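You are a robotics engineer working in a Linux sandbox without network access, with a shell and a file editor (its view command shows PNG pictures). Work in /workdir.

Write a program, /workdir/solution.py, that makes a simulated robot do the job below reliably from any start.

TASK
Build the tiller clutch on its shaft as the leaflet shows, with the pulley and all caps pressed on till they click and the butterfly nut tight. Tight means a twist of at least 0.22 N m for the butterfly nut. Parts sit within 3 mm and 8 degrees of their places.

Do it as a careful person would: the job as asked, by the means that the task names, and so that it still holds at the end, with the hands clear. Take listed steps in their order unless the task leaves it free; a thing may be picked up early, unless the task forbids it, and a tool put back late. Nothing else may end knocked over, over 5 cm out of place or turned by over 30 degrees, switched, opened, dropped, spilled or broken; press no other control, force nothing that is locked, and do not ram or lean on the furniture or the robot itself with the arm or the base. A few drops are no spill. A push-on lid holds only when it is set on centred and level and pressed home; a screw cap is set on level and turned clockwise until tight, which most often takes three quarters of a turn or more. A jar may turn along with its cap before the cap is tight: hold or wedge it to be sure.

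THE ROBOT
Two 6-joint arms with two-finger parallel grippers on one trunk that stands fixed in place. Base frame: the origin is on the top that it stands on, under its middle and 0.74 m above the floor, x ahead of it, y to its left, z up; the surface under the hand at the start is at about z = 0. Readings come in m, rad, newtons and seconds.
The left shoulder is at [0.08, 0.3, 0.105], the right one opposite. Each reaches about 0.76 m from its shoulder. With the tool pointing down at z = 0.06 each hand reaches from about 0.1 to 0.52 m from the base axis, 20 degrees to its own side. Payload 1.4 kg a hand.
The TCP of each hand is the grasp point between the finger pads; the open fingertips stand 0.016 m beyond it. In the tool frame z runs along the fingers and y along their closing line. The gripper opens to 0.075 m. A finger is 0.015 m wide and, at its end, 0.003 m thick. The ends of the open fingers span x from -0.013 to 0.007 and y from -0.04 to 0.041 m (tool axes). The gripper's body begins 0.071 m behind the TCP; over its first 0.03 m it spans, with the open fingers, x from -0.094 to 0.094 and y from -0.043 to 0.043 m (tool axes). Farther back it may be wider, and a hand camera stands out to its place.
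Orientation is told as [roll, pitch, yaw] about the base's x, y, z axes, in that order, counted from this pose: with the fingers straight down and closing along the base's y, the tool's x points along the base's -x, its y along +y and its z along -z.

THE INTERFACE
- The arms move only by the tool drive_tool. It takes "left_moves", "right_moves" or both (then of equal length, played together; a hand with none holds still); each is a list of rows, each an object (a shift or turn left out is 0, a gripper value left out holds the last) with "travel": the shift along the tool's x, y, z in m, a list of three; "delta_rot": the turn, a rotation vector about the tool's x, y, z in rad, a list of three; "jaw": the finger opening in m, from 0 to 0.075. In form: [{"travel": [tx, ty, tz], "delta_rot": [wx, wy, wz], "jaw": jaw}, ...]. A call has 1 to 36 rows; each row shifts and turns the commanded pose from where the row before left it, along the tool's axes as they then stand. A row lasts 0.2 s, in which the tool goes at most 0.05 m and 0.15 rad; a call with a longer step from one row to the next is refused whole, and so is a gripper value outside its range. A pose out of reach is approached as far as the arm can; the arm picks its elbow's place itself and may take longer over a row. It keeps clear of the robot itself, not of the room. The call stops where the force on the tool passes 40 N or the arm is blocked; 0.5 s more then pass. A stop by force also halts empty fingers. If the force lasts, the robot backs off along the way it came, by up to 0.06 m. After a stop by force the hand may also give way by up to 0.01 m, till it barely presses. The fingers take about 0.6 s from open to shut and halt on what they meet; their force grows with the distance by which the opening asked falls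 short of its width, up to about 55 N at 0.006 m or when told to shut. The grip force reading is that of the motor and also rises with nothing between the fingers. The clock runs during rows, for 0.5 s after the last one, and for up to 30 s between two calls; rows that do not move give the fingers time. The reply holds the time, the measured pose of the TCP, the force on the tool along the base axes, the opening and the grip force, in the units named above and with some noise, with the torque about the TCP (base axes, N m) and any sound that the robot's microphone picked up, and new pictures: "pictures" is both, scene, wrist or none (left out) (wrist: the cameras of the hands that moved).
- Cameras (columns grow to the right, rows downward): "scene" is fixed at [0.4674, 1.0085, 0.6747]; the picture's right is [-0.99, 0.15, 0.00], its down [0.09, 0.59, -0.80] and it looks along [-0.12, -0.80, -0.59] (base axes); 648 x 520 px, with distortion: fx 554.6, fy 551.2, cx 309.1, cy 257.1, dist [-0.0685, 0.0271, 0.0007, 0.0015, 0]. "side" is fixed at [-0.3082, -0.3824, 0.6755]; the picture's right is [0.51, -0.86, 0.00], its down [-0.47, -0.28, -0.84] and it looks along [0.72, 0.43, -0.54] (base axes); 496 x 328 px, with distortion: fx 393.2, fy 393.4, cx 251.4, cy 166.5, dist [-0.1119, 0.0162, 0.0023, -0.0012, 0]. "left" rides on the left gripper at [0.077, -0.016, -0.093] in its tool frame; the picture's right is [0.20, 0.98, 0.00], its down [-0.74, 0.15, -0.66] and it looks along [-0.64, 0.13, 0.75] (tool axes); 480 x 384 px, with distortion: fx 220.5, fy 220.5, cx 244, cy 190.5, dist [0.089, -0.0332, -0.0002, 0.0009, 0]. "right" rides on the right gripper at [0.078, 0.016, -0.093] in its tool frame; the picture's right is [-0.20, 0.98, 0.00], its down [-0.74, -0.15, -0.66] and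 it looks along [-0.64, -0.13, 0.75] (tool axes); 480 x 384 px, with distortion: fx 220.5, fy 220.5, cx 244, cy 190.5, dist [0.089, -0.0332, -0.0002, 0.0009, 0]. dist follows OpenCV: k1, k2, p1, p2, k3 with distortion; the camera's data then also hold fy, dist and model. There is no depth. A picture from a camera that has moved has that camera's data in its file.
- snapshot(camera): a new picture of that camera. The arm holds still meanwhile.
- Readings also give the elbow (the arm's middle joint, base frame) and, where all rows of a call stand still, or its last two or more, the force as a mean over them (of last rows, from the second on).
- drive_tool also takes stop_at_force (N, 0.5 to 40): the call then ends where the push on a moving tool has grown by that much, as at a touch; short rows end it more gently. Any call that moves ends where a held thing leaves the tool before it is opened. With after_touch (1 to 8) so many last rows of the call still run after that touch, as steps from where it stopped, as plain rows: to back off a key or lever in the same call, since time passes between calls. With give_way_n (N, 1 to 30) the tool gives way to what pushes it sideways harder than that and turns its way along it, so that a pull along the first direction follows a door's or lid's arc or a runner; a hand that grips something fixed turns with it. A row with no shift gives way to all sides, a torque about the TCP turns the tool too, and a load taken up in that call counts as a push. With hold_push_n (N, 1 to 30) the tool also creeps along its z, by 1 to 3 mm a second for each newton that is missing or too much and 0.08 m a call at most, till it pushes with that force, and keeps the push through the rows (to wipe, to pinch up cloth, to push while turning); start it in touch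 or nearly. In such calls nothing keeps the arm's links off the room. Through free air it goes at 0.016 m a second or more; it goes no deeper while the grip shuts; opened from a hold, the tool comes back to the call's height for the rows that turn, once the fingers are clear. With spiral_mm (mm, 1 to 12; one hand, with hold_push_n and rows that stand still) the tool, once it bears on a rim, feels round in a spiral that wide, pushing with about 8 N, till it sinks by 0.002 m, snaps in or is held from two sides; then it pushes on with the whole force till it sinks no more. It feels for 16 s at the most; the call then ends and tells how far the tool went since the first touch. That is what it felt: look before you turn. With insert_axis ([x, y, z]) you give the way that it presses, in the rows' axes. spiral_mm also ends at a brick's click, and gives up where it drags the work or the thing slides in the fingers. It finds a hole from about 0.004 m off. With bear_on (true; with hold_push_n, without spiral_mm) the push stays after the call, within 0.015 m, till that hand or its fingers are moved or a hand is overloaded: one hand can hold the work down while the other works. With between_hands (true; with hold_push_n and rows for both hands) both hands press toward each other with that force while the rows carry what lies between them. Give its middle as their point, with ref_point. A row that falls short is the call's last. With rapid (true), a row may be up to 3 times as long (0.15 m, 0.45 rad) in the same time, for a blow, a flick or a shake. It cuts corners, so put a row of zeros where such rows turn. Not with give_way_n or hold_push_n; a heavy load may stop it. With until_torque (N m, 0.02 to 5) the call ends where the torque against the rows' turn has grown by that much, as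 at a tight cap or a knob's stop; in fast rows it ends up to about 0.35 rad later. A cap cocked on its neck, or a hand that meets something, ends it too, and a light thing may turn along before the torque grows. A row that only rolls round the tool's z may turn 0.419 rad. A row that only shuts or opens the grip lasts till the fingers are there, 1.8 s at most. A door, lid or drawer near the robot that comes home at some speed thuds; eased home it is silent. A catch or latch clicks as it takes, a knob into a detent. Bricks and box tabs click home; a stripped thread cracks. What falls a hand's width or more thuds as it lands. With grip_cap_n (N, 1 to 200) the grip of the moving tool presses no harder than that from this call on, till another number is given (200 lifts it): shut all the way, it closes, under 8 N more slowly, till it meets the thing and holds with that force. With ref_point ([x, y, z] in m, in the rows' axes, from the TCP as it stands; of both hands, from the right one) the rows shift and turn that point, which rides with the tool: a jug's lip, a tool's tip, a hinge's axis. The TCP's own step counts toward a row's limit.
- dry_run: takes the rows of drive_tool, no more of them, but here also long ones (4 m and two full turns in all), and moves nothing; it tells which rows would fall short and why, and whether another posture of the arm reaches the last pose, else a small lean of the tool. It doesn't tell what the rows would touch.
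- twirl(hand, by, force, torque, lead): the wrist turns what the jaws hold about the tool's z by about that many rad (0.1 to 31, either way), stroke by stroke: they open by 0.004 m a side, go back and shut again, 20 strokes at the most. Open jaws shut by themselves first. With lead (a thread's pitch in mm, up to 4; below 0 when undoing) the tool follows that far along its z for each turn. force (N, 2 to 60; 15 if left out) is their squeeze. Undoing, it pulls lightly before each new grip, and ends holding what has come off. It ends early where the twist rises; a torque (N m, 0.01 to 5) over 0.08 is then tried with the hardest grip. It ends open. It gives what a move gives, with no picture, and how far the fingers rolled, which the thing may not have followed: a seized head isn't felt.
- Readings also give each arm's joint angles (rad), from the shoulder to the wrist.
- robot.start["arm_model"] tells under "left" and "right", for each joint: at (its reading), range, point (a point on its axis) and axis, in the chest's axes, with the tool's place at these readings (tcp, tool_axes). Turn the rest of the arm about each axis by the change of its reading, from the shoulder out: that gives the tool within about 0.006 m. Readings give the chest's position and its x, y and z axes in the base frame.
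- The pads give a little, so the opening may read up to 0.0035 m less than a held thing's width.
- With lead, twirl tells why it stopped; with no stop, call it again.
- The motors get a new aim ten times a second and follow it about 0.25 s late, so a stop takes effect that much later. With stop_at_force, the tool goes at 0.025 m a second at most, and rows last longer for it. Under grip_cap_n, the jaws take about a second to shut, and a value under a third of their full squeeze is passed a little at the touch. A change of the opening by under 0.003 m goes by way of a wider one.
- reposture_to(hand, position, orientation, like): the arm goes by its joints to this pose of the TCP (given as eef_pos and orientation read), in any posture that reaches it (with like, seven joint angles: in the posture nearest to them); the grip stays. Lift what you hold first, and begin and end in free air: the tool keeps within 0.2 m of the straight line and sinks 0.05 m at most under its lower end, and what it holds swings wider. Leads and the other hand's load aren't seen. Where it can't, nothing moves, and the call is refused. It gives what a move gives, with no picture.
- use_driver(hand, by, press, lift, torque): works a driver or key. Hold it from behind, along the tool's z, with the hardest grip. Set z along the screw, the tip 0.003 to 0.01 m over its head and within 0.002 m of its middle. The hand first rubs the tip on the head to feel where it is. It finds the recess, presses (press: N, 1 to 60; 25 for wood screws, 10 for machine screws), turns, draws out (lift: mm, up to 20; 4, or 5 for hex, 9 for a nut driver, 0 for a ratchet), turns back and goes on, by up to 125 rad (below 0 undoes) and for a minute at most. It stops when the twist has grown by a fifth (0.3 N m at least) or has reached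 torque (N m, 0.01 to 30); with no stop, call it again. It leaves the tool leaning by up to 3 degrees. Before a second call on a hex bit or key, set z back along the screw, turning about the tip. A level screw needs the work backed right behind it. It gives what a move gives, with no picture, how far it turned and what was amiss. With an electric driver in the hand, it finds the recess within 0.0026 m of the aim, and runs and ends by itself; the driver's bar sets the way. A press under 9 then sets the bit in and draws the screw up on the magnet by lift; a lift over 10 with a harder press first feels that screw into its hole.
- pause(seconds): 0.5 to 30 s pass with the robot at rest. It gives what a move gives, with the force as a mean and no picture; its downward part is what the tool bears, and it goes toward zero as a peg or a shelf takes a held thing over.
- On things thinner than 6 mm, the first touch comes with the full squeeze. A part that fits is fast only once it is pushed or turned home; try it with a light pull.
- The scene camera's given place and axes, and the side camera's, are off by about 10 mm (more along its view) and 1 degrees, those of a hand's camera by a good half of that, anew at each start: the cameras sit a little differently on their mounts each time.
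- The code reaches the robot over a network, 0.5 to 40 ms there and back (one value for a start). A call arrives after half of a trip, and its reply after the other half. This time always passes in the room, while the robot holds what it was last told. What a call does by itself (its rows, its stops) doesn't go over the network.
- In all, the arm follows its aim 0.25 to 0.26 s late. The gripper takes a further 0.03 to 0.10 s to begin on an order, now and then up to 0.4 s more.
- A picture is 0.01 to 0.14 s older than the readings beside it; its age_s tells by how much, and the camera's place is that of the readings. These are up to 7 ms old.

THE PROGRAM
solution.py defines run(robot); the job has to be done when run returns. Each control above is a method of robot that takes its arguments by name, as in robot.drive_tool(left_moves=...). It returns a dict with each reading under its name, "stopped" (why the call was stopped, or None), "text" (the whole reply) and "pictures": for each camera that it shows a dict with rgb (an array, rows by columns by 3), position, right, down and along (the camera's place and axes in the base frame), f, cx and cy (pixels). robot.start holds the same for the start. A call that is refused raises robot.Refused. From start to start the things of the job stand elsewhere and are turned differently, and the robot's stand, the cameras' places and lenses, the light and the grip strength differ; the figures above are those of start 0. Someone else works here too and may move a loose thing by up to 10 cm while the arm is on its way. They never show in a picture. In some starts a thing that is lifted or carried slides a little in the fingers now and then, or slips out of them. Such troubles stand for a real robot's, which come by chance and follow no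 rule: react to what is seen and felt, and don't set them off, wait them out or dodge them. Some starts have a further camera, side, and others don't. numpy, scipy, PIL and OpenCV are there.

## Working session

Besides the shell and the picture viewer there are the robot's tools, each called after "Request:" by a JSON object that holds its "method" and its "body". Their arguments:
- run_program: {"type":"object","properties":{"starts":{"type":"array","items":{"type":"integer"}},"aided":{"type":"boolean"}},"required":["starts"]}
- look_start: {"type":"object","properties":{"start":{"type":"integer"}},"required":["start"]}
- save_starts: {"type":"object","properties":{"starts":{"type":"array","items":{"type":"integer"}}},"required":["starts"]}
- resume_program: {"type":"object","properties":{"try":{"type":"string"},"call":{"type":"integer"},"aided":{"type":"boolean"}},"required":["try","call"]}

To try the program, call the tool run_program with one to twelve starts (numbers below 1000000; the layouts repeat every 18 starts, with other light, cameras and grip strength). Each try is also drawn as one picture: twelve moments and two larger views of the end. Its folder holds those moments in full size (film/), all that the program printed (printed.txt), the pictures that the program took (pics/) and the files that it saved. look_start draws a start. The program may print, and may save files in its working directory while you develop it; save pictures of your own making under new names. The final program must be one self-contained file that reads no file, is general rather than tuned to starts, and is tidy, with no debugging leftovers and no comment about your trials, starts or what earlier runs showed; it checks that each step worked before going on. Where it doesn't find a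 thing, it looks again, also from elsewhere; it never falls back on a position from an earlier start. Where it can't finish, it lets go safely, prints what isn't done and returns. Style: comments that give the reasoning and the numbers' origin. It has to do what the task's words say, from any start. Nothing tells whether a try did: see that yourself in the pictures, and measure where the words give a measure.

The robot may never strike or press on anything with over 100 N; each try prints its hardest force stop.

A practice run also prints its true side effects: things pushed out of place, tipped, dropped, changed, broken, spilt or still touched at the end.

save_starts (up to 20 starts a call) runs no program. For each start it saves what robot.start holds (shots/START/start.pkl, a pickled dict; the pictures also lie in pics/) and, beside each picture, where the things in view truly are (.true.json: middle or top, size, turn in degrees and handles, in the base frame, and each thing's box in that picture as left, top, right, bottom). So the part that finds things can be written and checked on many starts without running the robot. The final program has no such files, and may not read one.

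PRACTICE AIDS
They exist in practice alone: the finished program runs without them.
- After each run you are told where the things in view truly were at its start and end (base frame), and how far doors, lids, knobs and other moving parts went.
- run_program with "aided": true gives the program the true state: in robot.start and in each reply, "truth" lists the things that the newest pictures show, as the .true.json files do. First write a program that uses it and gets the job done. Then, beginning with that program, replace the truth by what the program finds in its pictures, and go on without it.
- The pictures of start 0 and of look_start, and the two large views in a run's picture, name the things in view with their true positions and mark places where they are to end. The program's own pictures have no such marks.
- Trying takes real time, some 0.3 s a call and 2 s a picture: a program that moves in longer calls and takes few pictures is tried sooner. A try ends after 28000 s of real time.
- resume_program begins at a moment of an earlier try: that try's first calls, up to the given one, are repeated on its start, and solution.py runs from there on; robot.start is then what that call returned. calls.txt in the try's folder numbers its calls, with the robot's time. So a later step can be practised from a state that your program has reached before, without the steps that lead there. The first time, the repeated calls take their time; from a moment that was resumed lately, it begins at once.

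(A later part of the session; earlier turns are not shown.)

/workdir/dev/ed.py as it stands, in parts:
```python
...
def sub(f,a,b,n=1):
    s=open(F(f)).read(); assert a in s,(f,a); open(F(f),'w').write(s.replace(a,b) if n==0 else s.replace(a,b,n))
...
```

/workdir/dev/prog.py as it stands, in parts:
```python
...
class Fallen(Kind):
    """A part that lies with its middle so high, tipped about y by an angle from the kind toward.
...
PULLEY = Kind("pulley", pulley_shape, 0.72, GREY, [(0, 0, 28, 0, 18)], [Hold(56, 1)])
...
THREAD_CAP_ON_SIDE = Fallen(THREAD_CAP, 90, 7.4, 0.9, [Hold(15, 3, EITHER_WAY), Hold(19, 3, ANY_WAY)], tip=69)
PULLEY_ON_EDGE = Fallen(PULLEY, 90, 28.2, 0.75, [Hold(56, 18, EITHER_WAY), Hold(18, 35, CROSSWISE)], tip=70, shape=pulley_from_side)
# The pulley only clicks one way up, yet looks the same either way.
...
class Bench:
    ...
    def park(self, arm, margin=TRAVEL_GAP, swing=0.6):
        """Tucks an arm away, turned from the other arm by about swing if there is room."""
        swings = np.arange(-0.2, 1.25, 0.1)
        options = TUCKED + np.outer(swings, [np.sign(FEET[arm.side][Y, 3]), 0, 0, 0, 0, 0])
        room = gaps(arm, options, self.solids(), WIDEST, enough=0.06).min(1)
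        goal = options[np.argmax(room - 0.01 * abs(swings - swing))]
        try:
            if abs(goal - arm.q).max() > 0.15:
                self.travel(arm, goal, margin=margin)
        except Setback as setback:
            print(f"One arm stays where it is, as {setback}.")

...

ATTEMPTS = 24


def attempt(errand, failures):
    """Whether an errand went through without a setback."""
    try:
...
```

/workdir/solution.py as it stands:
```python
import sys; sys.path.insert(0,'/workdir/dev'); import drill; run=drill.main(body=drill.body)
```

```bash
cd /workdir && cat src/40_arm.py
```

```text
# --------------------------------------------------------------------------------------------
# An arm: where it truly is, how it moves, and what its camera sees.
# --------------------------------------------------------------------------------------------

# What sets the true hand apart from the read one, and how large each error is on this robot.
ZERO, FOOT, SAG, PLAY, MOUNT = (slice(i, i + 6) for i in range(0, 30, 6))
USUAL_ERRORS = np.zeros(30)
USUAL_ERRORS[SAG] = np.array([0, 0.1, 0.1, 0.15, 0.15, 0]) * DEG
USUAL_ERRORS[PLAY] = np.array([-0.13, -0.03, -0.03, -0.03, -0.07, -0.12]) * DEG
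ERROR_SIZES = np.r_[
    np.full(6, 2 * DEG),
    [8 * MM, 8 * MM, 6 * MM, 0.7 * DEG, 0.7 * DEG, 0.01 * DEG],
    np.full(6, 0.1 * DEG),
    np.array([0.08, 0.03, 0.03, 0.05, 0.06, 0.1]) * DEG,
    [6 * MM] * 3 + [0.3 * DEG] * 3,
]
# What this model leaves unexplained at each joint.
JOINT_NOISE = np.array([0.06, 0.05, 0.05, 0.08, 0.08, 0.1]) * DEG
# A motor turns this far to either side while it takes up its gear's play.
PLAY_WIDTH = 0.2 * DEG
# Friction holds each joint this far behind its aim; the motors pull with so many N m per rad.
LAG = np.array([0.25, 0.65, 0.5, 0.3, 0.3, 0.35]) * DEG
STIFFNESS = np.array([80, 80, 80, 40, 15, 15])
# The readings are nearly right in this posture, whatever the joints' zeros are off by.
MIDWAY = posture(shift(0.3) @ DOWNWARD)
LEVERS = np.c_[(links(MIDWAY + 1e-6 * np.eye(6))[-1] - links(MIDWAY)[-1])[:, :2, 3] / 1e-6, np.zeros((6, 4))]
FEET = {"left": shift(0.06, 0.3, 0.105), "right": shift(0.06, -0.3, 0.105)}


class Setback(Exception):
    """A step didn't work this time."""


class Arm:
    def __init__(self, side, link):
        self.side, self.link = side, link
        self.errors = USUAL_ERRORS.copy()
        self.play = np.zeros(6)
        self.q = None
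        self.read(link.robot.start)
        self.mount = inverse(self.told) @ View(link.robot.start["pictures"][side]).pose
        self.aim, self.jaw = self.told, WIDEST
        self.bias, self.burden = np.zeros(6), 0.0
        self.fingers = Fit(np.eye(4), None, np.zeros((6, 6)), 0.0, 0)

    def read(self, reply):
        self.told = shift(*reply[f"{self.side}_eef_pos"])
        self.told[:3, :3] = Rotation.from_euler("xyz", reply[f"{self.side}_orientation"]).as_matrix() @ DOWNWARD[:3, :3]
        angles = np.array(reply[f"{self.side}_joint angles"])
        mirror = 1 if self.side == "right" else -1
        q = (angles[[0, 1, 3, 4, 5, 6]] - [0, 0, 0, 0, np.pi / 2, 0]) * [mirror, 1, 1, 1, mirror, mirror]
        # The joint angles are rounded more coarsely than the position, so it refines them.
        weights = np.array([10, 10, 10, 1, 1, 1])
        miss = between(self.told_tool(q + 1e-5 * np.eye(7, 6)), self.told) * weights
        gain = (miss[6] - miss[:6]).T / 1e-5
        q = q + np.linalg.solve(gain.T @ gain + 0.1 * np.eye(6), gain.T @ miss[6])
        if self.q is not None:
            self.play = np.clip(self.play + (q - self.q) / PLAY_WIDTH, -1, 1)
        self.q = q
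        self.opening = reply[f"{self.side}_opening"]
        self.force = np.array(reply.get(f"{self.side}_mean force", reply[f"{self.side}_contact_force"]))
        self.torque = np.array(reply[f"{self.side}_wrist_torque"])

    def told_tool(self, q):
        return FEET[self.side] @ links(q)[-1]

    def foot(self, errors):
        return FEET[self.side] @ motion(errors[..., FOOT] - errors[..., ZERO] @ LEVERS)

    def frames(self, q, play=0.0, errors=None):
        """The true frames of the links in the room when the motors read q."""
        errors = self.errors if errors is None else errors
        true = q + errors[..., ZERO] + errors[..., SAG] * weight_on_joints(q) + errors[..., PLAY] * play
        foot = self.foot(errors)
        return [foot @ frame for frame in links(true)]

    def camera(self, q, play=0.0, errors=None):
        errors = self.errors if errors is None else errors
        return self.frames(q, play, errors)[-1] @ motion(errors[..., MOUNT]) @ self.mount

    @property
    def eye(self):
        """The camera's pose in the tool's frame."""
        return motion(self.errors[MOUNT]) @ self.mount

    @property
    def tool(self):
        return self.frames(self.q, self.play)[-1]

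    def solve(self, tool):
        """The motor angles that truly bring the tool from where it is to this pose in the room."""
        q = posture(inverse(self.foot(self.errors)) @ tool) - self.errors[ZERO]
        q = q - self.errors[SAG] * weight_on_joints(q)
        ahead = q - self.q - self.errors[PLAY] * self.play
        return q - self.errors[PLAY] * np.clip(self.play + 2 * ahead / PLAY_WIDTH, -1, 1)

    def drive(self, postures=(), rest=0, **options):
        """One call that leads the motors' aim through these postures, then rests so many rows."""
        poses = np.concatenate([[self.aim], self.told_tool(np.reshape(postures, (-1, 6)))])
        poses = np.concatenate([poses[:1], *map(line, poses, poses[1:])] + [poses[-1:]] * rest)
        steps = np.round(between(poses[:-1], poses[1:]), 8).tolist()
        rows = [{"travel": step[:3], "delta_rot": step[3:], "jaw": float(self.jaw)} for step in steps]
        reply = self.link.call("drive_tool", **{f"{self.side}_moves": rows}, **options)
        stopped = reply["stopped"] or "out of reach" * ("out of reach" in reply["text"])
        self.aim = poses[-1]
        # Either of these sets the aims of both arms back to where their tools are.
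        for arm in self.link.arms if stopped else ():
            arm.aim = arm.told
        return stopped

    def set_jaw(self, opening, **options):
        self.jaw = min(max(opening, 0.0), WIDEST)
        self.drive(rest=3, **options)

    def follow(self, path, pace=1.0, free=True):
        """Goes through these postures, easing in and out so that the soft joints don't swing.

        Each joint is aimed ahead by its lag and by what the burden (N) bends it. Half of what a
        free move still misses is kept as a bias for the next.
        """
        path = densely(np.r_[[self.q], path], 0.01)
        poses = self.told_tool(path)
        steps = between(poses[:-1], poses[1:])
        effort = np.max([length(steps[:, :3]) / 0.04, length(steps[:, 3:]) / 0.115, abs(np.diff(path, axis=0)).max(1) / 0.15], 0)
        marks = np.r_[0, np.cumsum(effort / pace)]
        count = int(np.ceil(marks[-1] + min(2, 2 * marks[-1]))) or 1
        speed = np.minimum(1, np.minimum(np.arange(count) + 1, count - np.arange(count)) / 3)
        stops = np.cumsum(speed) / speed.sum() * marks[-1]
        rows = np.transpose([np.interp(stops, marks, joint) for joint in path.T])
        lag = LAG * np.tanh(np.diff(np.r_[[self.q], rows], axis=0) / (0.02 * DEG))
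        aims = rows + lag + self.bias + self.give(rows, -self.burden)
        for batch in np.array_split(np.arange(count), count // 31 + 1):
            stopped = self.drive(aims[batch])
            miss = between(self.told, self.told_tool(rows[batch[-1]]))
            if stopped or free and (length(miss[:3]) > 0.02 or length(miss[3:]) > 0.1):
                raise Setback(f"the {self.side} arm didn't get through ({stopped or 'it fell short'})")
        if free:
            self.bias = np.clip(self.bias + 0.5 * (rows[-1] - self.q), -1.5 * DEG, 1.5 * DEG)

    def slide(self, tool, pace=0.5, free=True):
        """Goes straight to a true pose."""
        path = self.solve(line(self.tool, tool, 0.005))
        if leeway(path).min() < -0.02:
            raise Setback(f"the {self.side} arm can't reach there")
        self.follow(path, pace, free)

    def settle(self, tool):
        """Goes slowly to a true pose in free air, and again while sticking joints leave it over 2 mm off.

        Gives how far off it is. The bias that builds up against a sticking joint is not kept.
        """
        biases = []
        for _ in range(5):
            self.slide(tool, 0.2)
            biases.append(self.bias)
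            off = length((self.tool - tool)[:3, 3])
            if off < 2 * MM:
                break
        self.bias = biases[0]
        return off

    def give(self, q, push):
        """How far beyond postures to aim for the fingertips to push straight down (N).

        Aiming straight below would also push sideways, since the wrist is the softest joint.
        """
        heights = (self.frames(q[..., None, :] + 1e-5 * np.eye(7, 6))[-1] @ shift(z=0.01))[..., Z, 3]
        return push * (heights[..., 6:] - heights[..., :6]) / 1e-5 / STIFFNESS

    def bear(self, push=0.0):
        """Pushes straight down on what the fingers hold; with no push, takes the strain out of the arm."""
        aims = [posture(inverse(FEET[self.side]) @ self.aim), self.q + self.bias + self.give(self.q, push)]
        self.drive(densely(np.array(aims), 0.02)[1:], rest=2)

    def look(self, picture=None):
        view = View(picture or self.link.snapshot(self.side), self.camera(self.q, self.play))
        view.arm, view.q, view.play = self, self.q, self.play
        corners = finger_corners(self.opening)
        rack = np.transpose(combinations((-94, 8), (-80, 0, 80), (-56, -90))) * MM
        for piece in [rack] + [finger[i : i + 2] for finger in corners for i in range(len(finger) - 1)]:
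            outline = cv2.convexHull(np.int32(np.round(view.pixels(self.tool, piece.reshape(-1, 3)))))
            cv2.fillConvexPoly(view.clear, outline, 0)
            cv2.polylines(view.clear, [outline], True, 0, 3)
        return view

    def see_own_fingers(self, picture):
        """Finds how the camera sits on its mount from where the open fingers show."""
        view, shape = View(picture, self.mount), partial(finger_shape, self.opening)
        poses = shift(*combinations(*[np.arange(-18, 18.1, 1.5) * MM] * 3))
        first = poses[view.scan(shape, poses, 1.8).argmax()]
        doubt = spread(ERROR_SIZES[MOUNT][:3], ERROR_SIZES[MOUNT][3:], self.mount)
        fit = view.fit(shape, np.eye(4), doubt, first=first)
        if fit.score > 0.5:
            self.fingers, self.errors[MOUNT] = fit, between(fit.pose, np.eye(4))


def densely(path, step):
    """A path of postures with more of them put in, at most step (rad) apart."""
    pieces = [np.linspace(a, b, int(abs(b - a).max() / step) + 2)[1:] for a, b in zip(path, path[1:])]
    return np.concatenate([path[:1], *pieces])


def line(first, last, step=0.046):
    """Poses along the straight way from one pose to another, without the first; at most a row apart."""
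    move = between(first, last)
    count = int(max(length(move[:3]) / step, length(move[3:]) / (3.2 * step))) + 1
    return first @ motion(np.arange(1, count + 1)[:, None] / count * move)


class Link:
    """The connection to the robot; it keeps both arms' readings up to date and counts the clicks."""

    def __init__(self, robot):
        self.robot = robot
        self.arms = [Arm(side, self) for side in FEET]
        self.clicks = 0
        # How many mm nearer than usual a hand may go to the robot itself, whose own guard stops it short
        # of a touch. Other things may be neared by half as much.
        self.daring = 0

    def call(self, name, **arguments):
        try:
            reply = getattr(self.robot, name)(**arguments)
        except self.robot.Refused as refusal:
            raise Setback(f"{name} was refused: {refusal}") from refusal
        for arm in self.arms:
            if f"{arm.side}_eef_pos" in reply:
                arm.read(reply)
        # A part snaps as it takes, and pops if it comes off again.
        sounds = str(reply.get("heard"))
        self.clicks += sounds.count("snap") - sounds.count("pop")
        return reply

    def snapshot(self, camera):
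        return self.call("snapshot", camera=camera)["pictures"][camera]


Sighting = namedtuple("Sighting", "arm q play pose whitening")


class Calibration:
    """Finds both arms' errors and the base's place together, from pictures of the base."""

    def __init__(self, arms, base):
        self.arms, self.sightings = arms, []
        self.place = np.r_[base[:2, 3], yaw_of(base)]
        self.sizes = np.r_[ERROR_SIZES, ERROR_SIZES, 0.02, 0.02, 5 * DEG]
        self.doubt = np.diag(self.sizes**2)
        self.adjust()

    @property
    def base(self):
        return flat(*self.place)

    def columns(self, arm):
        return np.r_[30 * self.arms.index(arm) + np.arange(30), 60:63]

    def predict(self, arm, q, play):
        """The base's pose in the camera's frame, and how it changes with each unknown."""
        state = np.r_[arm.errors, self.place] + 1e-6 * np.eye(34, 33)[:, None]
        seen = inverse(arm.camera(q, play, state[..., :30])) @ flat(state[..., 30], state[..., 31], state[..., 32])
        return seen[33], np.moveaxis(between(seen[33], seen[:33]), 0, -1) / 1e-6

    def wobble(self, view):
        """The covariance that the joints' noise gives to the base's pose in a view."""
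        seen = inverse(view.arm.camera(view.q + JOINT_NOISE * np.eye(7, 6), view.play)) @ self.base
        moves = between(seen[6], seen[:6])
        return moves.T @ moves + spread(0.1 * MM, 0.02 * DEG)

    def doubt_in(self, view):
        gain, columns = self.predict(view.arm, view.q[None], view.play)[1][0], self.columns(view.arm)
        return gain @ self.doubt[np.ix_(columns, columns)] @ gain.T + self.wobble(view)

    def news(self, arm, q):
        """How much a sight of the base from each posture would tell; from 0.2 m it is good to 0.4 mm."""
        poses, gain = self.predict(arm, q, np.zeros(6))
        columns, far = self.columns(arm), length(poses[:, :3, 3])[:, None] / 0.2
        gain = gain / np.where(np.arange(6) < 3, 0.4 * MM * far**2, 0.12 * DEG * far)[..., None]
        return np.linalg.slogdet(np.eye(6) + gain @ self.doubt[np.ix_(columns, columns)] @ np.swapaxes(gain, 1, 2))[1]

    def add(self, view, fit):
        noise = np.linalg.inv(fit.information + np.eye(6)) + self.wobble(view)
        whitening = np.linalg.cholesky(np.linalg.inv(noise)).T
        self.sightings.append(Sighting(view.arm, view.q, view.play, inverse(view.pose) @ fit.pose, whitening))
        self.adjust()

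    def adjust(self):
        """Least squares over all sightings; those that disagree with the rest count for less."""
        for round_ in range(3):
            state = np.concatenate([arm.errors for arm in self.arms] + [self.place])
            normal = np.diag(self.sizes**-2.0)
            pull = normal @ (np.r_[USUAL_ERRORS, USUAL_ERRORS, self.place] - state)
            for arm in self.arms:
                columns = self.columns(arm)
                mount = columns[MOUNT]
                normal[np.ix_(mount, mount)] += arm.fingers.information
                pull[mount] += arm.fingers.information @ (between(arm.fingers.pose, np.eye(4)) - arm.errors[MOUNT])
                own = [sighting[1:] for sighting in self.sightings if sighting.arm is arm]
                if own:
                    q, play, poses, whitening = map(np.array, zip(*own))
                    seen, gain = self.predict(arm, q, play)
                    miss, gain = (whitening @ between(seen, poses)[..., None])[..., 0], whitening @ gain
                    trust = 1 / (1 + (round_ > 0) * np.square(miss).sum(1) / 30)
                    normal[np.ix_(columns, columns)] += np.einsum("n,nij,nik->jk", trust, gain, gain)
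                    pull[columns] += np.einsum("n,nij,ni->j", trust, gain, miss)
            self.doubt = np.linalg.inv(normal)
            state = state + self.doubt @ pull
            self.place = state[60:]
            for arm in self.arms:
                arm.errors = state[self.columns(arm)[:30]]
```

```bash
cd /workdir && cat src/30_views.py src/55_spotting.py; cat dev/rs.sh dev/ed.py dev/ts.sh
```

```text
# --------------------------------------------------------------------------------------------
# Pictures: fitting shapes to them.
# --------------------------------------------------------------------------------------------

# From RGB to brightness, blue against red, and green against purple.
OPPONENT = np.float32([[0.3, 0.5, 0.2], [-0.7, 0.0, 0.7], [-0.35, 0.7, -0.35]])

Fit = namedtuple("Fit", "pose spread information score count")


def sample(image, pixels, method=cv2.INTER_LINEAR):
    pixels = np.float32(pixels)
    return cv2.remap(image, pixels[..., 0], pixels[..., 1], method, borderMode=cv2.BORDER_REPLICATE)


def contrast(change, kind):
    """How strongly a change of colour, going outward over an edge, is of the kind expected."""
    size = length(change)
    choices = [size, np.where(change[..., 1] > 0, size, 0), -change[..., 0], change[..., 0], change[..., 0]]
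    return np.choose(kind.astype(int), choices)


class View:
    """A picture with its lens, the camera's pose in the room, and where the hand doesn't hide it."""

    def __init__(self, picture, pose=None):
        self.rgb = np.asarray(picture["rgb"], np.uint8)
        self.focal = np.array([picture["f"], picture.get("fy", picture["f"])])
        self.centre = np.array([picture["cx"], picture["cy"]])
        self.bend = np.array(picture.get("dist", np.zeros(5)), float)
        if pose is None:
            pose = shift(*picture["position"])
            axes = np.transpose([picture["right"], picture["down"], picture["along"]])
            pose[:3, :3] = Rotation.from_matrix(axes).as_matrix()
        self.pose = pose
        self.colours = cv2.GaussianBlur(np.float32(self.rgb), (0, 0), 0.6) @ OPPONENT.T
        self.clear = np.zeros(self.rgb.shape[:2], np.uint8)
        self.clear[3:-3, 3:-3] = 1

    def pixels(self, pose, points):
        """Where points that are given in the frame pose show in the picture."""
        local = carry(inverse(self.pose) @ pose, points)
        depth = np.maximum(local[..., Z], 1e-4)
        x, y = local[..., X] / depth, local[..., Y] / depth
        # The lens polynomial only holds inside the picture (r2 < 2), so it is frozen beyond.
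        r2 = np.minimum(x * x + y * y, 2.5)
        k1, k2, p1, p2, k3 = self.bend
        gain = 1 + r2 * (k1 + r2 * (k2 + r2 * k3)) + 2 * (p1 * y + p2 * x) * (r2 < 2.5)
        return np.stack([x * gain + p2 * r2, y * gain + p1 * r2], -1) * self.focal + self.centre

    def on_level(self, pixels, z):
        """The points of the room at height z that show at these pixels; NaN above the horizon."""
        lens = np.r_[np.c_[np.diag(self.focal), self.centre], [[0, 0, 1]]]
        rays = cv2.undistortPoints(np.reshape(pixels, (-1, 1, 2)).astype(float), lens, self.bend)[:, 0]
        rays = np.c_[rays, np.ones(len(rays))] @ self.pose[:3, :3].T
        fall = np.where(rays[:, Z] < -0.05, rays[:, Z], np.nan)
        return self.pose[:3, 3] + rays * ((z - self.pose[Z, 3]) / fall)[:, None]

    def shows(self, pixels):
        seen = sample(self.clear, np.reshape(pixels, (-1, pixels.shape[-2], 2)), cv2.INTER_NEAREST)
        return seen.reshape(pixels.shape[:-1]) > 0

    def edges(self, shape, pose):
        """A shape's edges as seen from here, in metres."""
        return shape((inverse(pose) @ self.pose)[:3, 3] / MM) * [MM, MM, MM, 1, 1, 1, 1]

    def trace(self, pose, edges):
        """The pixels of edges and the outward normals there."""
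        at = self.pixels(pose, edges[:, :3])
        way = unit(self.pixels(pose, edges[:, :3] + 1e-4 * edges[:, 3:6]) - at)
        return at, way[..., ::-1] * [-1, 1]

    def scan(self, shape, poses, blur=1.2):
        """A rough score for each of many poses that differ too little to show other edges."""
        edges = self.edges(shape, poses[len(poses) // 2])
        if not len(edges):
            return np.zeros(len(poses))
        edges = edges[:: len(edges) // 100 + 1]
        at, normal = self.trace(poses, edges)
        soft = cv2.GaussianBlur(self.colours, (0, 0), blur)
        change = sample(soft, at + blur * normal) - sample(soft, at - blur * normal)
        strength = contrast(change, edges[:, 6])
        seen = self.shows(at)
        return (seen * strength / (abs(strength) + 15)).sum(1) / np.maximum(seen.sum(1), 0.6 * seen.shape[1])

    def match(self, at, normal, kind, reach):
        """For each edge point: how many pixels outward the picture's edge lies, and its weight."""
        steps = np.arange(-reach - 1, reach + 1.01, 0.5)
        across = at[:, None] + steps[:, None] * normal[:, None]
        beside = 0.7 * normal[:, None, ::-1] * [1, -1]
        profile = sum(sample(self.colours, across + side * beside, cv2.INTER_CUBIC) for side in (-1, 1)) / 2
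        strength = contrast(profile[:, 2:] - profile[:, :-2], kind[:, None])
        before, here, after = strength[:, :-2], strength[:, 1:-1], strength[:, 2:]
        nearness = np.exp(-((steps[2:-2] / reach) ** 2))
        merit = np.where((here >= before) & (here > after) & (here > 3), np.minimum(here, 40), 0) * nearness
        best = np.arange(len(at)), merit.argmax(1)
        before, here, after = before[best], here[best], after[best]
        offset = steps[2:-2][best[1]] + 0.25 * (before - after) / np.minimum(before - 2 * here + after, -1e-6)
        found = merit[best] > 0
        return np.where(found, offset, 0), np.where(found, here**2 / (here**2 + 64), 0)

    def fit(self, shape, guess, doubt, reaches=(5, 3, 2, 2), first=None):
        """Fits a shape's pose to the picture, given a guess with the covariance doubt.

        The score is the share of the shape's visible edges that the picture bears out.
        """
        prior = np.linalg.inv(doubt + 1e-12 * np.eye(6))
        pose = guess if first is None else first
        for reach in reaches:
            edges = self.edges(shape, pose)
            at, normal = self.trace(pose, edges)
            seen = self.shows(at) if len(at) else np.zeros(0, bool)
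            if seen.sum() < 8:
                return Fit(guess, doubt, np.zeros((6, 6)), 0.0, 0)
            edges, at, normal = edges[seen], at[seen], normal[seen]
            offset, weight = self.match(at, normal, edges[:, 6], reach)
            moved = self.pixels(pose @ shift(*(1e-6 * np.eye(3))), edges[:, :3])
            gain = ((moved - at) * normal).sum(-1).T / 1e-6
            gain = np.c_[gain, np.cross(edges[:, :3], gain)]
            pull, step = prior @ between(guess, pose), np.zeros(6)
            for tolerance in reach * np.array([1, 0.5, 0.3, 0.25]):
                trust = weight / (1 + ((offset - gain @ step) / tolerance) ** 2)
                information = (gain.T * trust) @ gain / EDGE_NOISE**2
                step = np.linalg.solve(information + prior, gain.T @ (trust * offset) / EDGE_NOISE**2 - pull)
            pose = pose @ motion(step)
        score = np.mean(weight * np.exp(-(((offset - gain @ step) / 0.9) ** 2)))
        return Fit(pose, np.linalg.inv(information + prior), information, score, len(at))


# Edges are found to 0.25 px, but neighbours err alike, so each one counts for less.
EDGE_NOISE = 0.7
# Farther from a hand's camera than this, a pin cap is under 8 pixels wide.
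SIGHT = 0.4
# The table as a map, as far as the arms reach.
CELL = 0.005
CELLS = np.dstack(np.meshgrid(np.arange(-0.2, 0.9, CELL), np.arange(-0.95, 0.95, CELL), 0, indexing="ij"))


def cells_from(point):
    return length(CELLS[..., :2] - point[:2])


def not_table(tint):
    """Shiny sides mirror the table's blue, but the drum's are darker than any shadow."""
    return (tint[..., 1] > 0.1) | (tint[..., 0] < -1.0)


def coloured(tint):
    return tint[..., 1] > 0.6


def bare_cells(view, tint):
    """The cells that a picture shows to be empty for 15 mm around."""
    bare = cv2.erode(~not_table(tint) * view.clear, np.ones((3, 3)))
    bare = sample(bare, view.pixels(np.eye(4), CELLS), cv2.INTER_NEAREST)
    bare[length(CELLS - view.pose[:3, 3]) > 2.5 * MM * view.focal[0]] = 0
    return cv2.erode(bare, np.ones((7, 7))) > 0


def patches(view, tint):
    """The outline and hue of each patch that isn't table, and of each coloured patch among them."""
    for mask in (not_table(tint), coloured(tint)):
        mask = cv2.morphologyEx(mask * view.clear, cv2.MORPH_CLOSE, np.ones((3, 3)))
        count, labels, sizes, _ = cv2.connectedComponentsWithStats(mask)
        for label in range(1, count):
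            if 15 < sizes[label, cv2.CC_STAT_AREA] < mask.size / 5:
                patch = labels == label
                _, warm, red = np.percentile(tint[patch], 70, axis=0)
                hue = RED if red > 0.55 and red > 0.6 * warm else YELLOW if warm > 0.65 else GREY
                yield cv2.convexHull(np.float32(np.argwhere(patch)[:, ::-1]))[:, 0], hue


def rests_of(kind):
    """The poses that a part may have on the table, but for its place."""
    return turn(Z, np.arange(0, 2 * np.pi / len(kind.alike), 15 * DEG))


def refit(view, kind, guess, reach, sag=1 * MM):
    """A resting part as the picture shows it, up to reach (m) from the guess. It is level if the guess is.

    Its merit is 1 for the usual score, with four fifths of its edges in sight or at least 150 points of them.
    """
    step = 1.2 * length((guess - view.pose)[:3, 3]) / view.focal[0]
    steps = np.arange(-(reach // step), reach / step) * step
    poses = shift(*combinations(steps, steps)) @ guess
    # The camera's height is unsure by the arm's sag, so the fit may leave the table by that; a part on its side may rock.
    doubt, reaches = spread([0.02, 0.02, sag], [0.1 if kind.turns == 1 else 0.004, 0.004, 0.15], kind.middle), (3, 2, 2)
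    if askew := lean_of(guess) > 0.001:
        doubt, reaches = spread([0.02, 0.02, 3 * MM], 0.2, kind.middle), (4, 3, 3, 2, 2)
    fit = view.fit(kind.shape, guess, doubt, reaches, poses[view.scan(kind.shape, poses).argmax()])
    merit = fit.score / kind.par * min(1, fit.count / np.clip(0.8 * len(view.edges(kind.shape, fit.pose)), 1, 150))
    # A cap's outline is much the same either way round, so its mouth has to tell.
    if kind.upright in (PIN_CAP, THREAD_CAP):
        reverse = fit.pose @ kind.middle @ turn(Y, np.pi) @ inverse(kind.middle)
        merit += hollowness(view, kind, fit.pose) - 2 * max(hollowness(view, kind, reverse), 0)
    if askew:
        return Thing(kind, fit.pose, 0.95 * merit)
    level = inverse(guess) @ shift(*(guess @ kind.middle)[:3, 3])
    x, y, *_, yaw = between(guess @ level, fit.pose @ level)
    return Thing(kind, guess @ level @ flat(x, y, yaw) @ inverse(level), merit)


def hollowness(view, kind, pose):
    """From -0.2 for a closed end to 0.2 for a hole, where a cap has its mouth; 0 if that is out of sight.

    A mouth is darker than its rim by 40 % or so.
    """
    edges = view.edges(kind.shape, pose)
    mouth = edges[edges[:, 6] == MOUTH, :3]
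    if not len(mouth):
        return 0.0
    pixels = view.pixels(pose, mouth.mean(0) + np.multiply.outer([0.55, 1.3], mouth - mouth.mean(0)))
    inside, rim = sample(view.colours, pixels)[..., 0] + 1
    return np.clip(0.8 - np.percentile(inside, 35) / np.median(rim), -0.2, 0.2) * view.shows(pixels).all()


def recognise(view, outline, hue, kinds):
    """The part that explains a patch best, out of some kinds; or None."""
    centre = (outline.min(0) + outline.max(0)) / 2
    guesses = []
    for kind in (kind for kind in kinds if kind.hue == hue):
        for rest in rests_of(kind):
            middle = (rest @ kind.middle)[:3, 3]
            pose = shift(*(view.on_level(centre, middle[Z])[0] - middle)) @ rest
            own = cv2.convexHull(np.float32(view.pixels(pose, view.edges(kind.shape, pose)[:, :3])))[:, 0]
            miss = centre - (own.min(0) + own.max(0)) / 2
            shared = cv2.intersectConvexConvex(own + miss, outline)[0]
            pose = shift(*(view.on_level(centre + miss, middle[Z])[0] - middle)) @ rest
            size = np.ptp(own, axis=0).max() * length((pose - view.pose)[:3, 3]) / view.focal[0]
            guesses.append((shared / (cv2.contourArea(own) + cv2.contourArea(outline) - shared), kind, pose, size))
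    guesses = sorted((guess for guess in guesses if guess[0] > 0.35 and guess[3] < 0.3), key=lambda guess: -guess[0])
    # The six best are tried, and the likeliest part in all ways that it may lie with much the same outline.
    guesses[6:] = [guess for guess in guesses[6:] if guess[1].upright is guesses[0][1].upright and guess[0] > guesses[0][0] - 0.15]
    return best_of(refit(view, kind, pose, 3 * MM + size / 6) for _, kind, pose, size in guesses)


def comb(view, kind, places):
    """The best matches of a part at any of some places, which are tried patch by patch."""
    tiles = np.unique(places[:, :2] // 0.08, axis=0, return_inverse=True)[1].ravel()
    guesses = []
    for tile in np.unique(tiles):
        for rest in rests_of(kind) @ shift(-kind.middle[X, 3]):
            poses = shift(*places[tiles == tile].T) @ rest
            scores = view.scan(kind.shape, poses, 1.6)
            guesses.append((scores.max(), poses[scores.argmax()]))
    return [refit(view, kind, pose, 4 * MM) for _, pose in sorted(guesses, key=lambda guess: -guess[0])[:8]]


def leaning(view, thing):
    """A rough match refitted as a part that leans on something 10 mm high, like the base's plate."""
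    sight, kind = (view.pose - thing.middle)[:3, 3], thing.kind
    tilts = turn(Z, ROUND[::6]) @ turn(Y, 0.35) @ turn(Z, -ROUND[::6])
    poses = shift(*sight * 5 * MM / sight[Z]) @ thing.middle @ tilts @ inverse(kind.middle)
    return best_of(refit(view, kind, pose, 6 * MM) for pose in poses)


def best_of(things):
    return max(things, key=lambda thing: thing.merit, default=None)


def washers_on(view, board):
    return [best_of(refit(view, kind, peg, 5 * MM) for kind in (THRUST_WASHER, TOP_WASHER)) for peg in board.pose @ PEGS]
# rs.sh run n : make solution.py resume from a checkpoint; no args: from the start
cd /workdir/dev && python3 build.py
if [ -z "$1" ]; then A=""; else A="resume=('$1',$2)"; fi
echo "import sys; sys.path.insert(0,'/workdir/dev'); import full; run=full.main($A)" > /workdir/solution.py
import glob
def F(f): return glob.glob('/workdir/src/'+f+'*')[0]
def sub(f,a,b,n=1):
    s=open(F(f)).read(); assert a in s,(f,a); open(F(f),'w').write(s.replace(a,b) if n==0 else s.replace(a,b,n))
def span(f,a,z,b):
    """replace from a up to (not including) z; z=None: to the end"""
    s=open(F(f)).read(); i=s.index(a); j=s.index(z,i+1) if z else len(s); open(F(f),'w').write(s[:i]+b+s[j:])
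# short trace
bash tr.sh $1 $2 $3 | grep -v ' wide \|^==' | sed 's/Trying again, as the //; s/\(confirm\|grip\|comb\) \[[^]]*\]/\1/; s/pin cap\|thread cap\|bearing //g' | awk '$2=="fed"{n++; if(n>2)next} $2!="fed"{n=0} $3=="search"{printf "s ";next} {print substr($0,1,84)}' | tr '\n' ';' ; echo
```

```bash
cd /workdir/dev && python3 - <<'E'
from ed import *
sub('27','Fallen(PULLEY, 90, 28.2, 0.75,','Fallen(PULLEY, 90, 28.2, 0.58,')
sub('90','''ATTEMPTS = 24

''','''ATTEMPTS = 24
# Besides setbacks: a pose out of reach is NaN and a hidden shape is empty, which the libraries may refuse.
TROUBLES = (Setback, ValueError, IndexError, ArithmeticError, cv2.error)

''')
sub('90','''    except Setback as setback:
        print(f"Trying again''','''    except TROUBLES as setback:
        __import__("traceback").print_exc(file=__import__("sys").stdout) if not isinstance(setback, Setback) else 0  #D
        print(f"Trying again''')
sub('90','''    except Setback as setback:
        print(f"Stopping''','''    except TROUBLES as setback:
        __import__("traceback").print_exc(file=__import__("sys").stdout) if not isinstance(setback, Setback) else 0  #D
        print(f"Stopping''')
E
cat build.py; python3 build.py /workdir/solution.py; cd ..; python3 -c "import solution; print('ok')"; wc solution.py; ls runs | tail -5; du -sh runs; df -h /workdir | tail -1
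```

```text
import glob,sys,re
def build(out='/workdir/dev/prog.py'):
    parts=[open(f).read().strip('\n') for f in sorted(glob.glob('/workdir/src/*.py'))]
    if 'solution' in out: parts=[p for p in ('\n'.join(l for l in p.split('\n') if not l.endswith('#D')) for p in parts) if p]
    s='\n\n\n'.join(parts)+'\n'
    open(out,'w').write(s); return s
if __name__=='__main__': build(*sys.argv[1:])
ok
  2307  14822 115365 solution.py
048_start102
048_start4
048_start5
049_start101
049_start103
6.8G	runs
/dev/vda        252G   13G   69G  16% /
```

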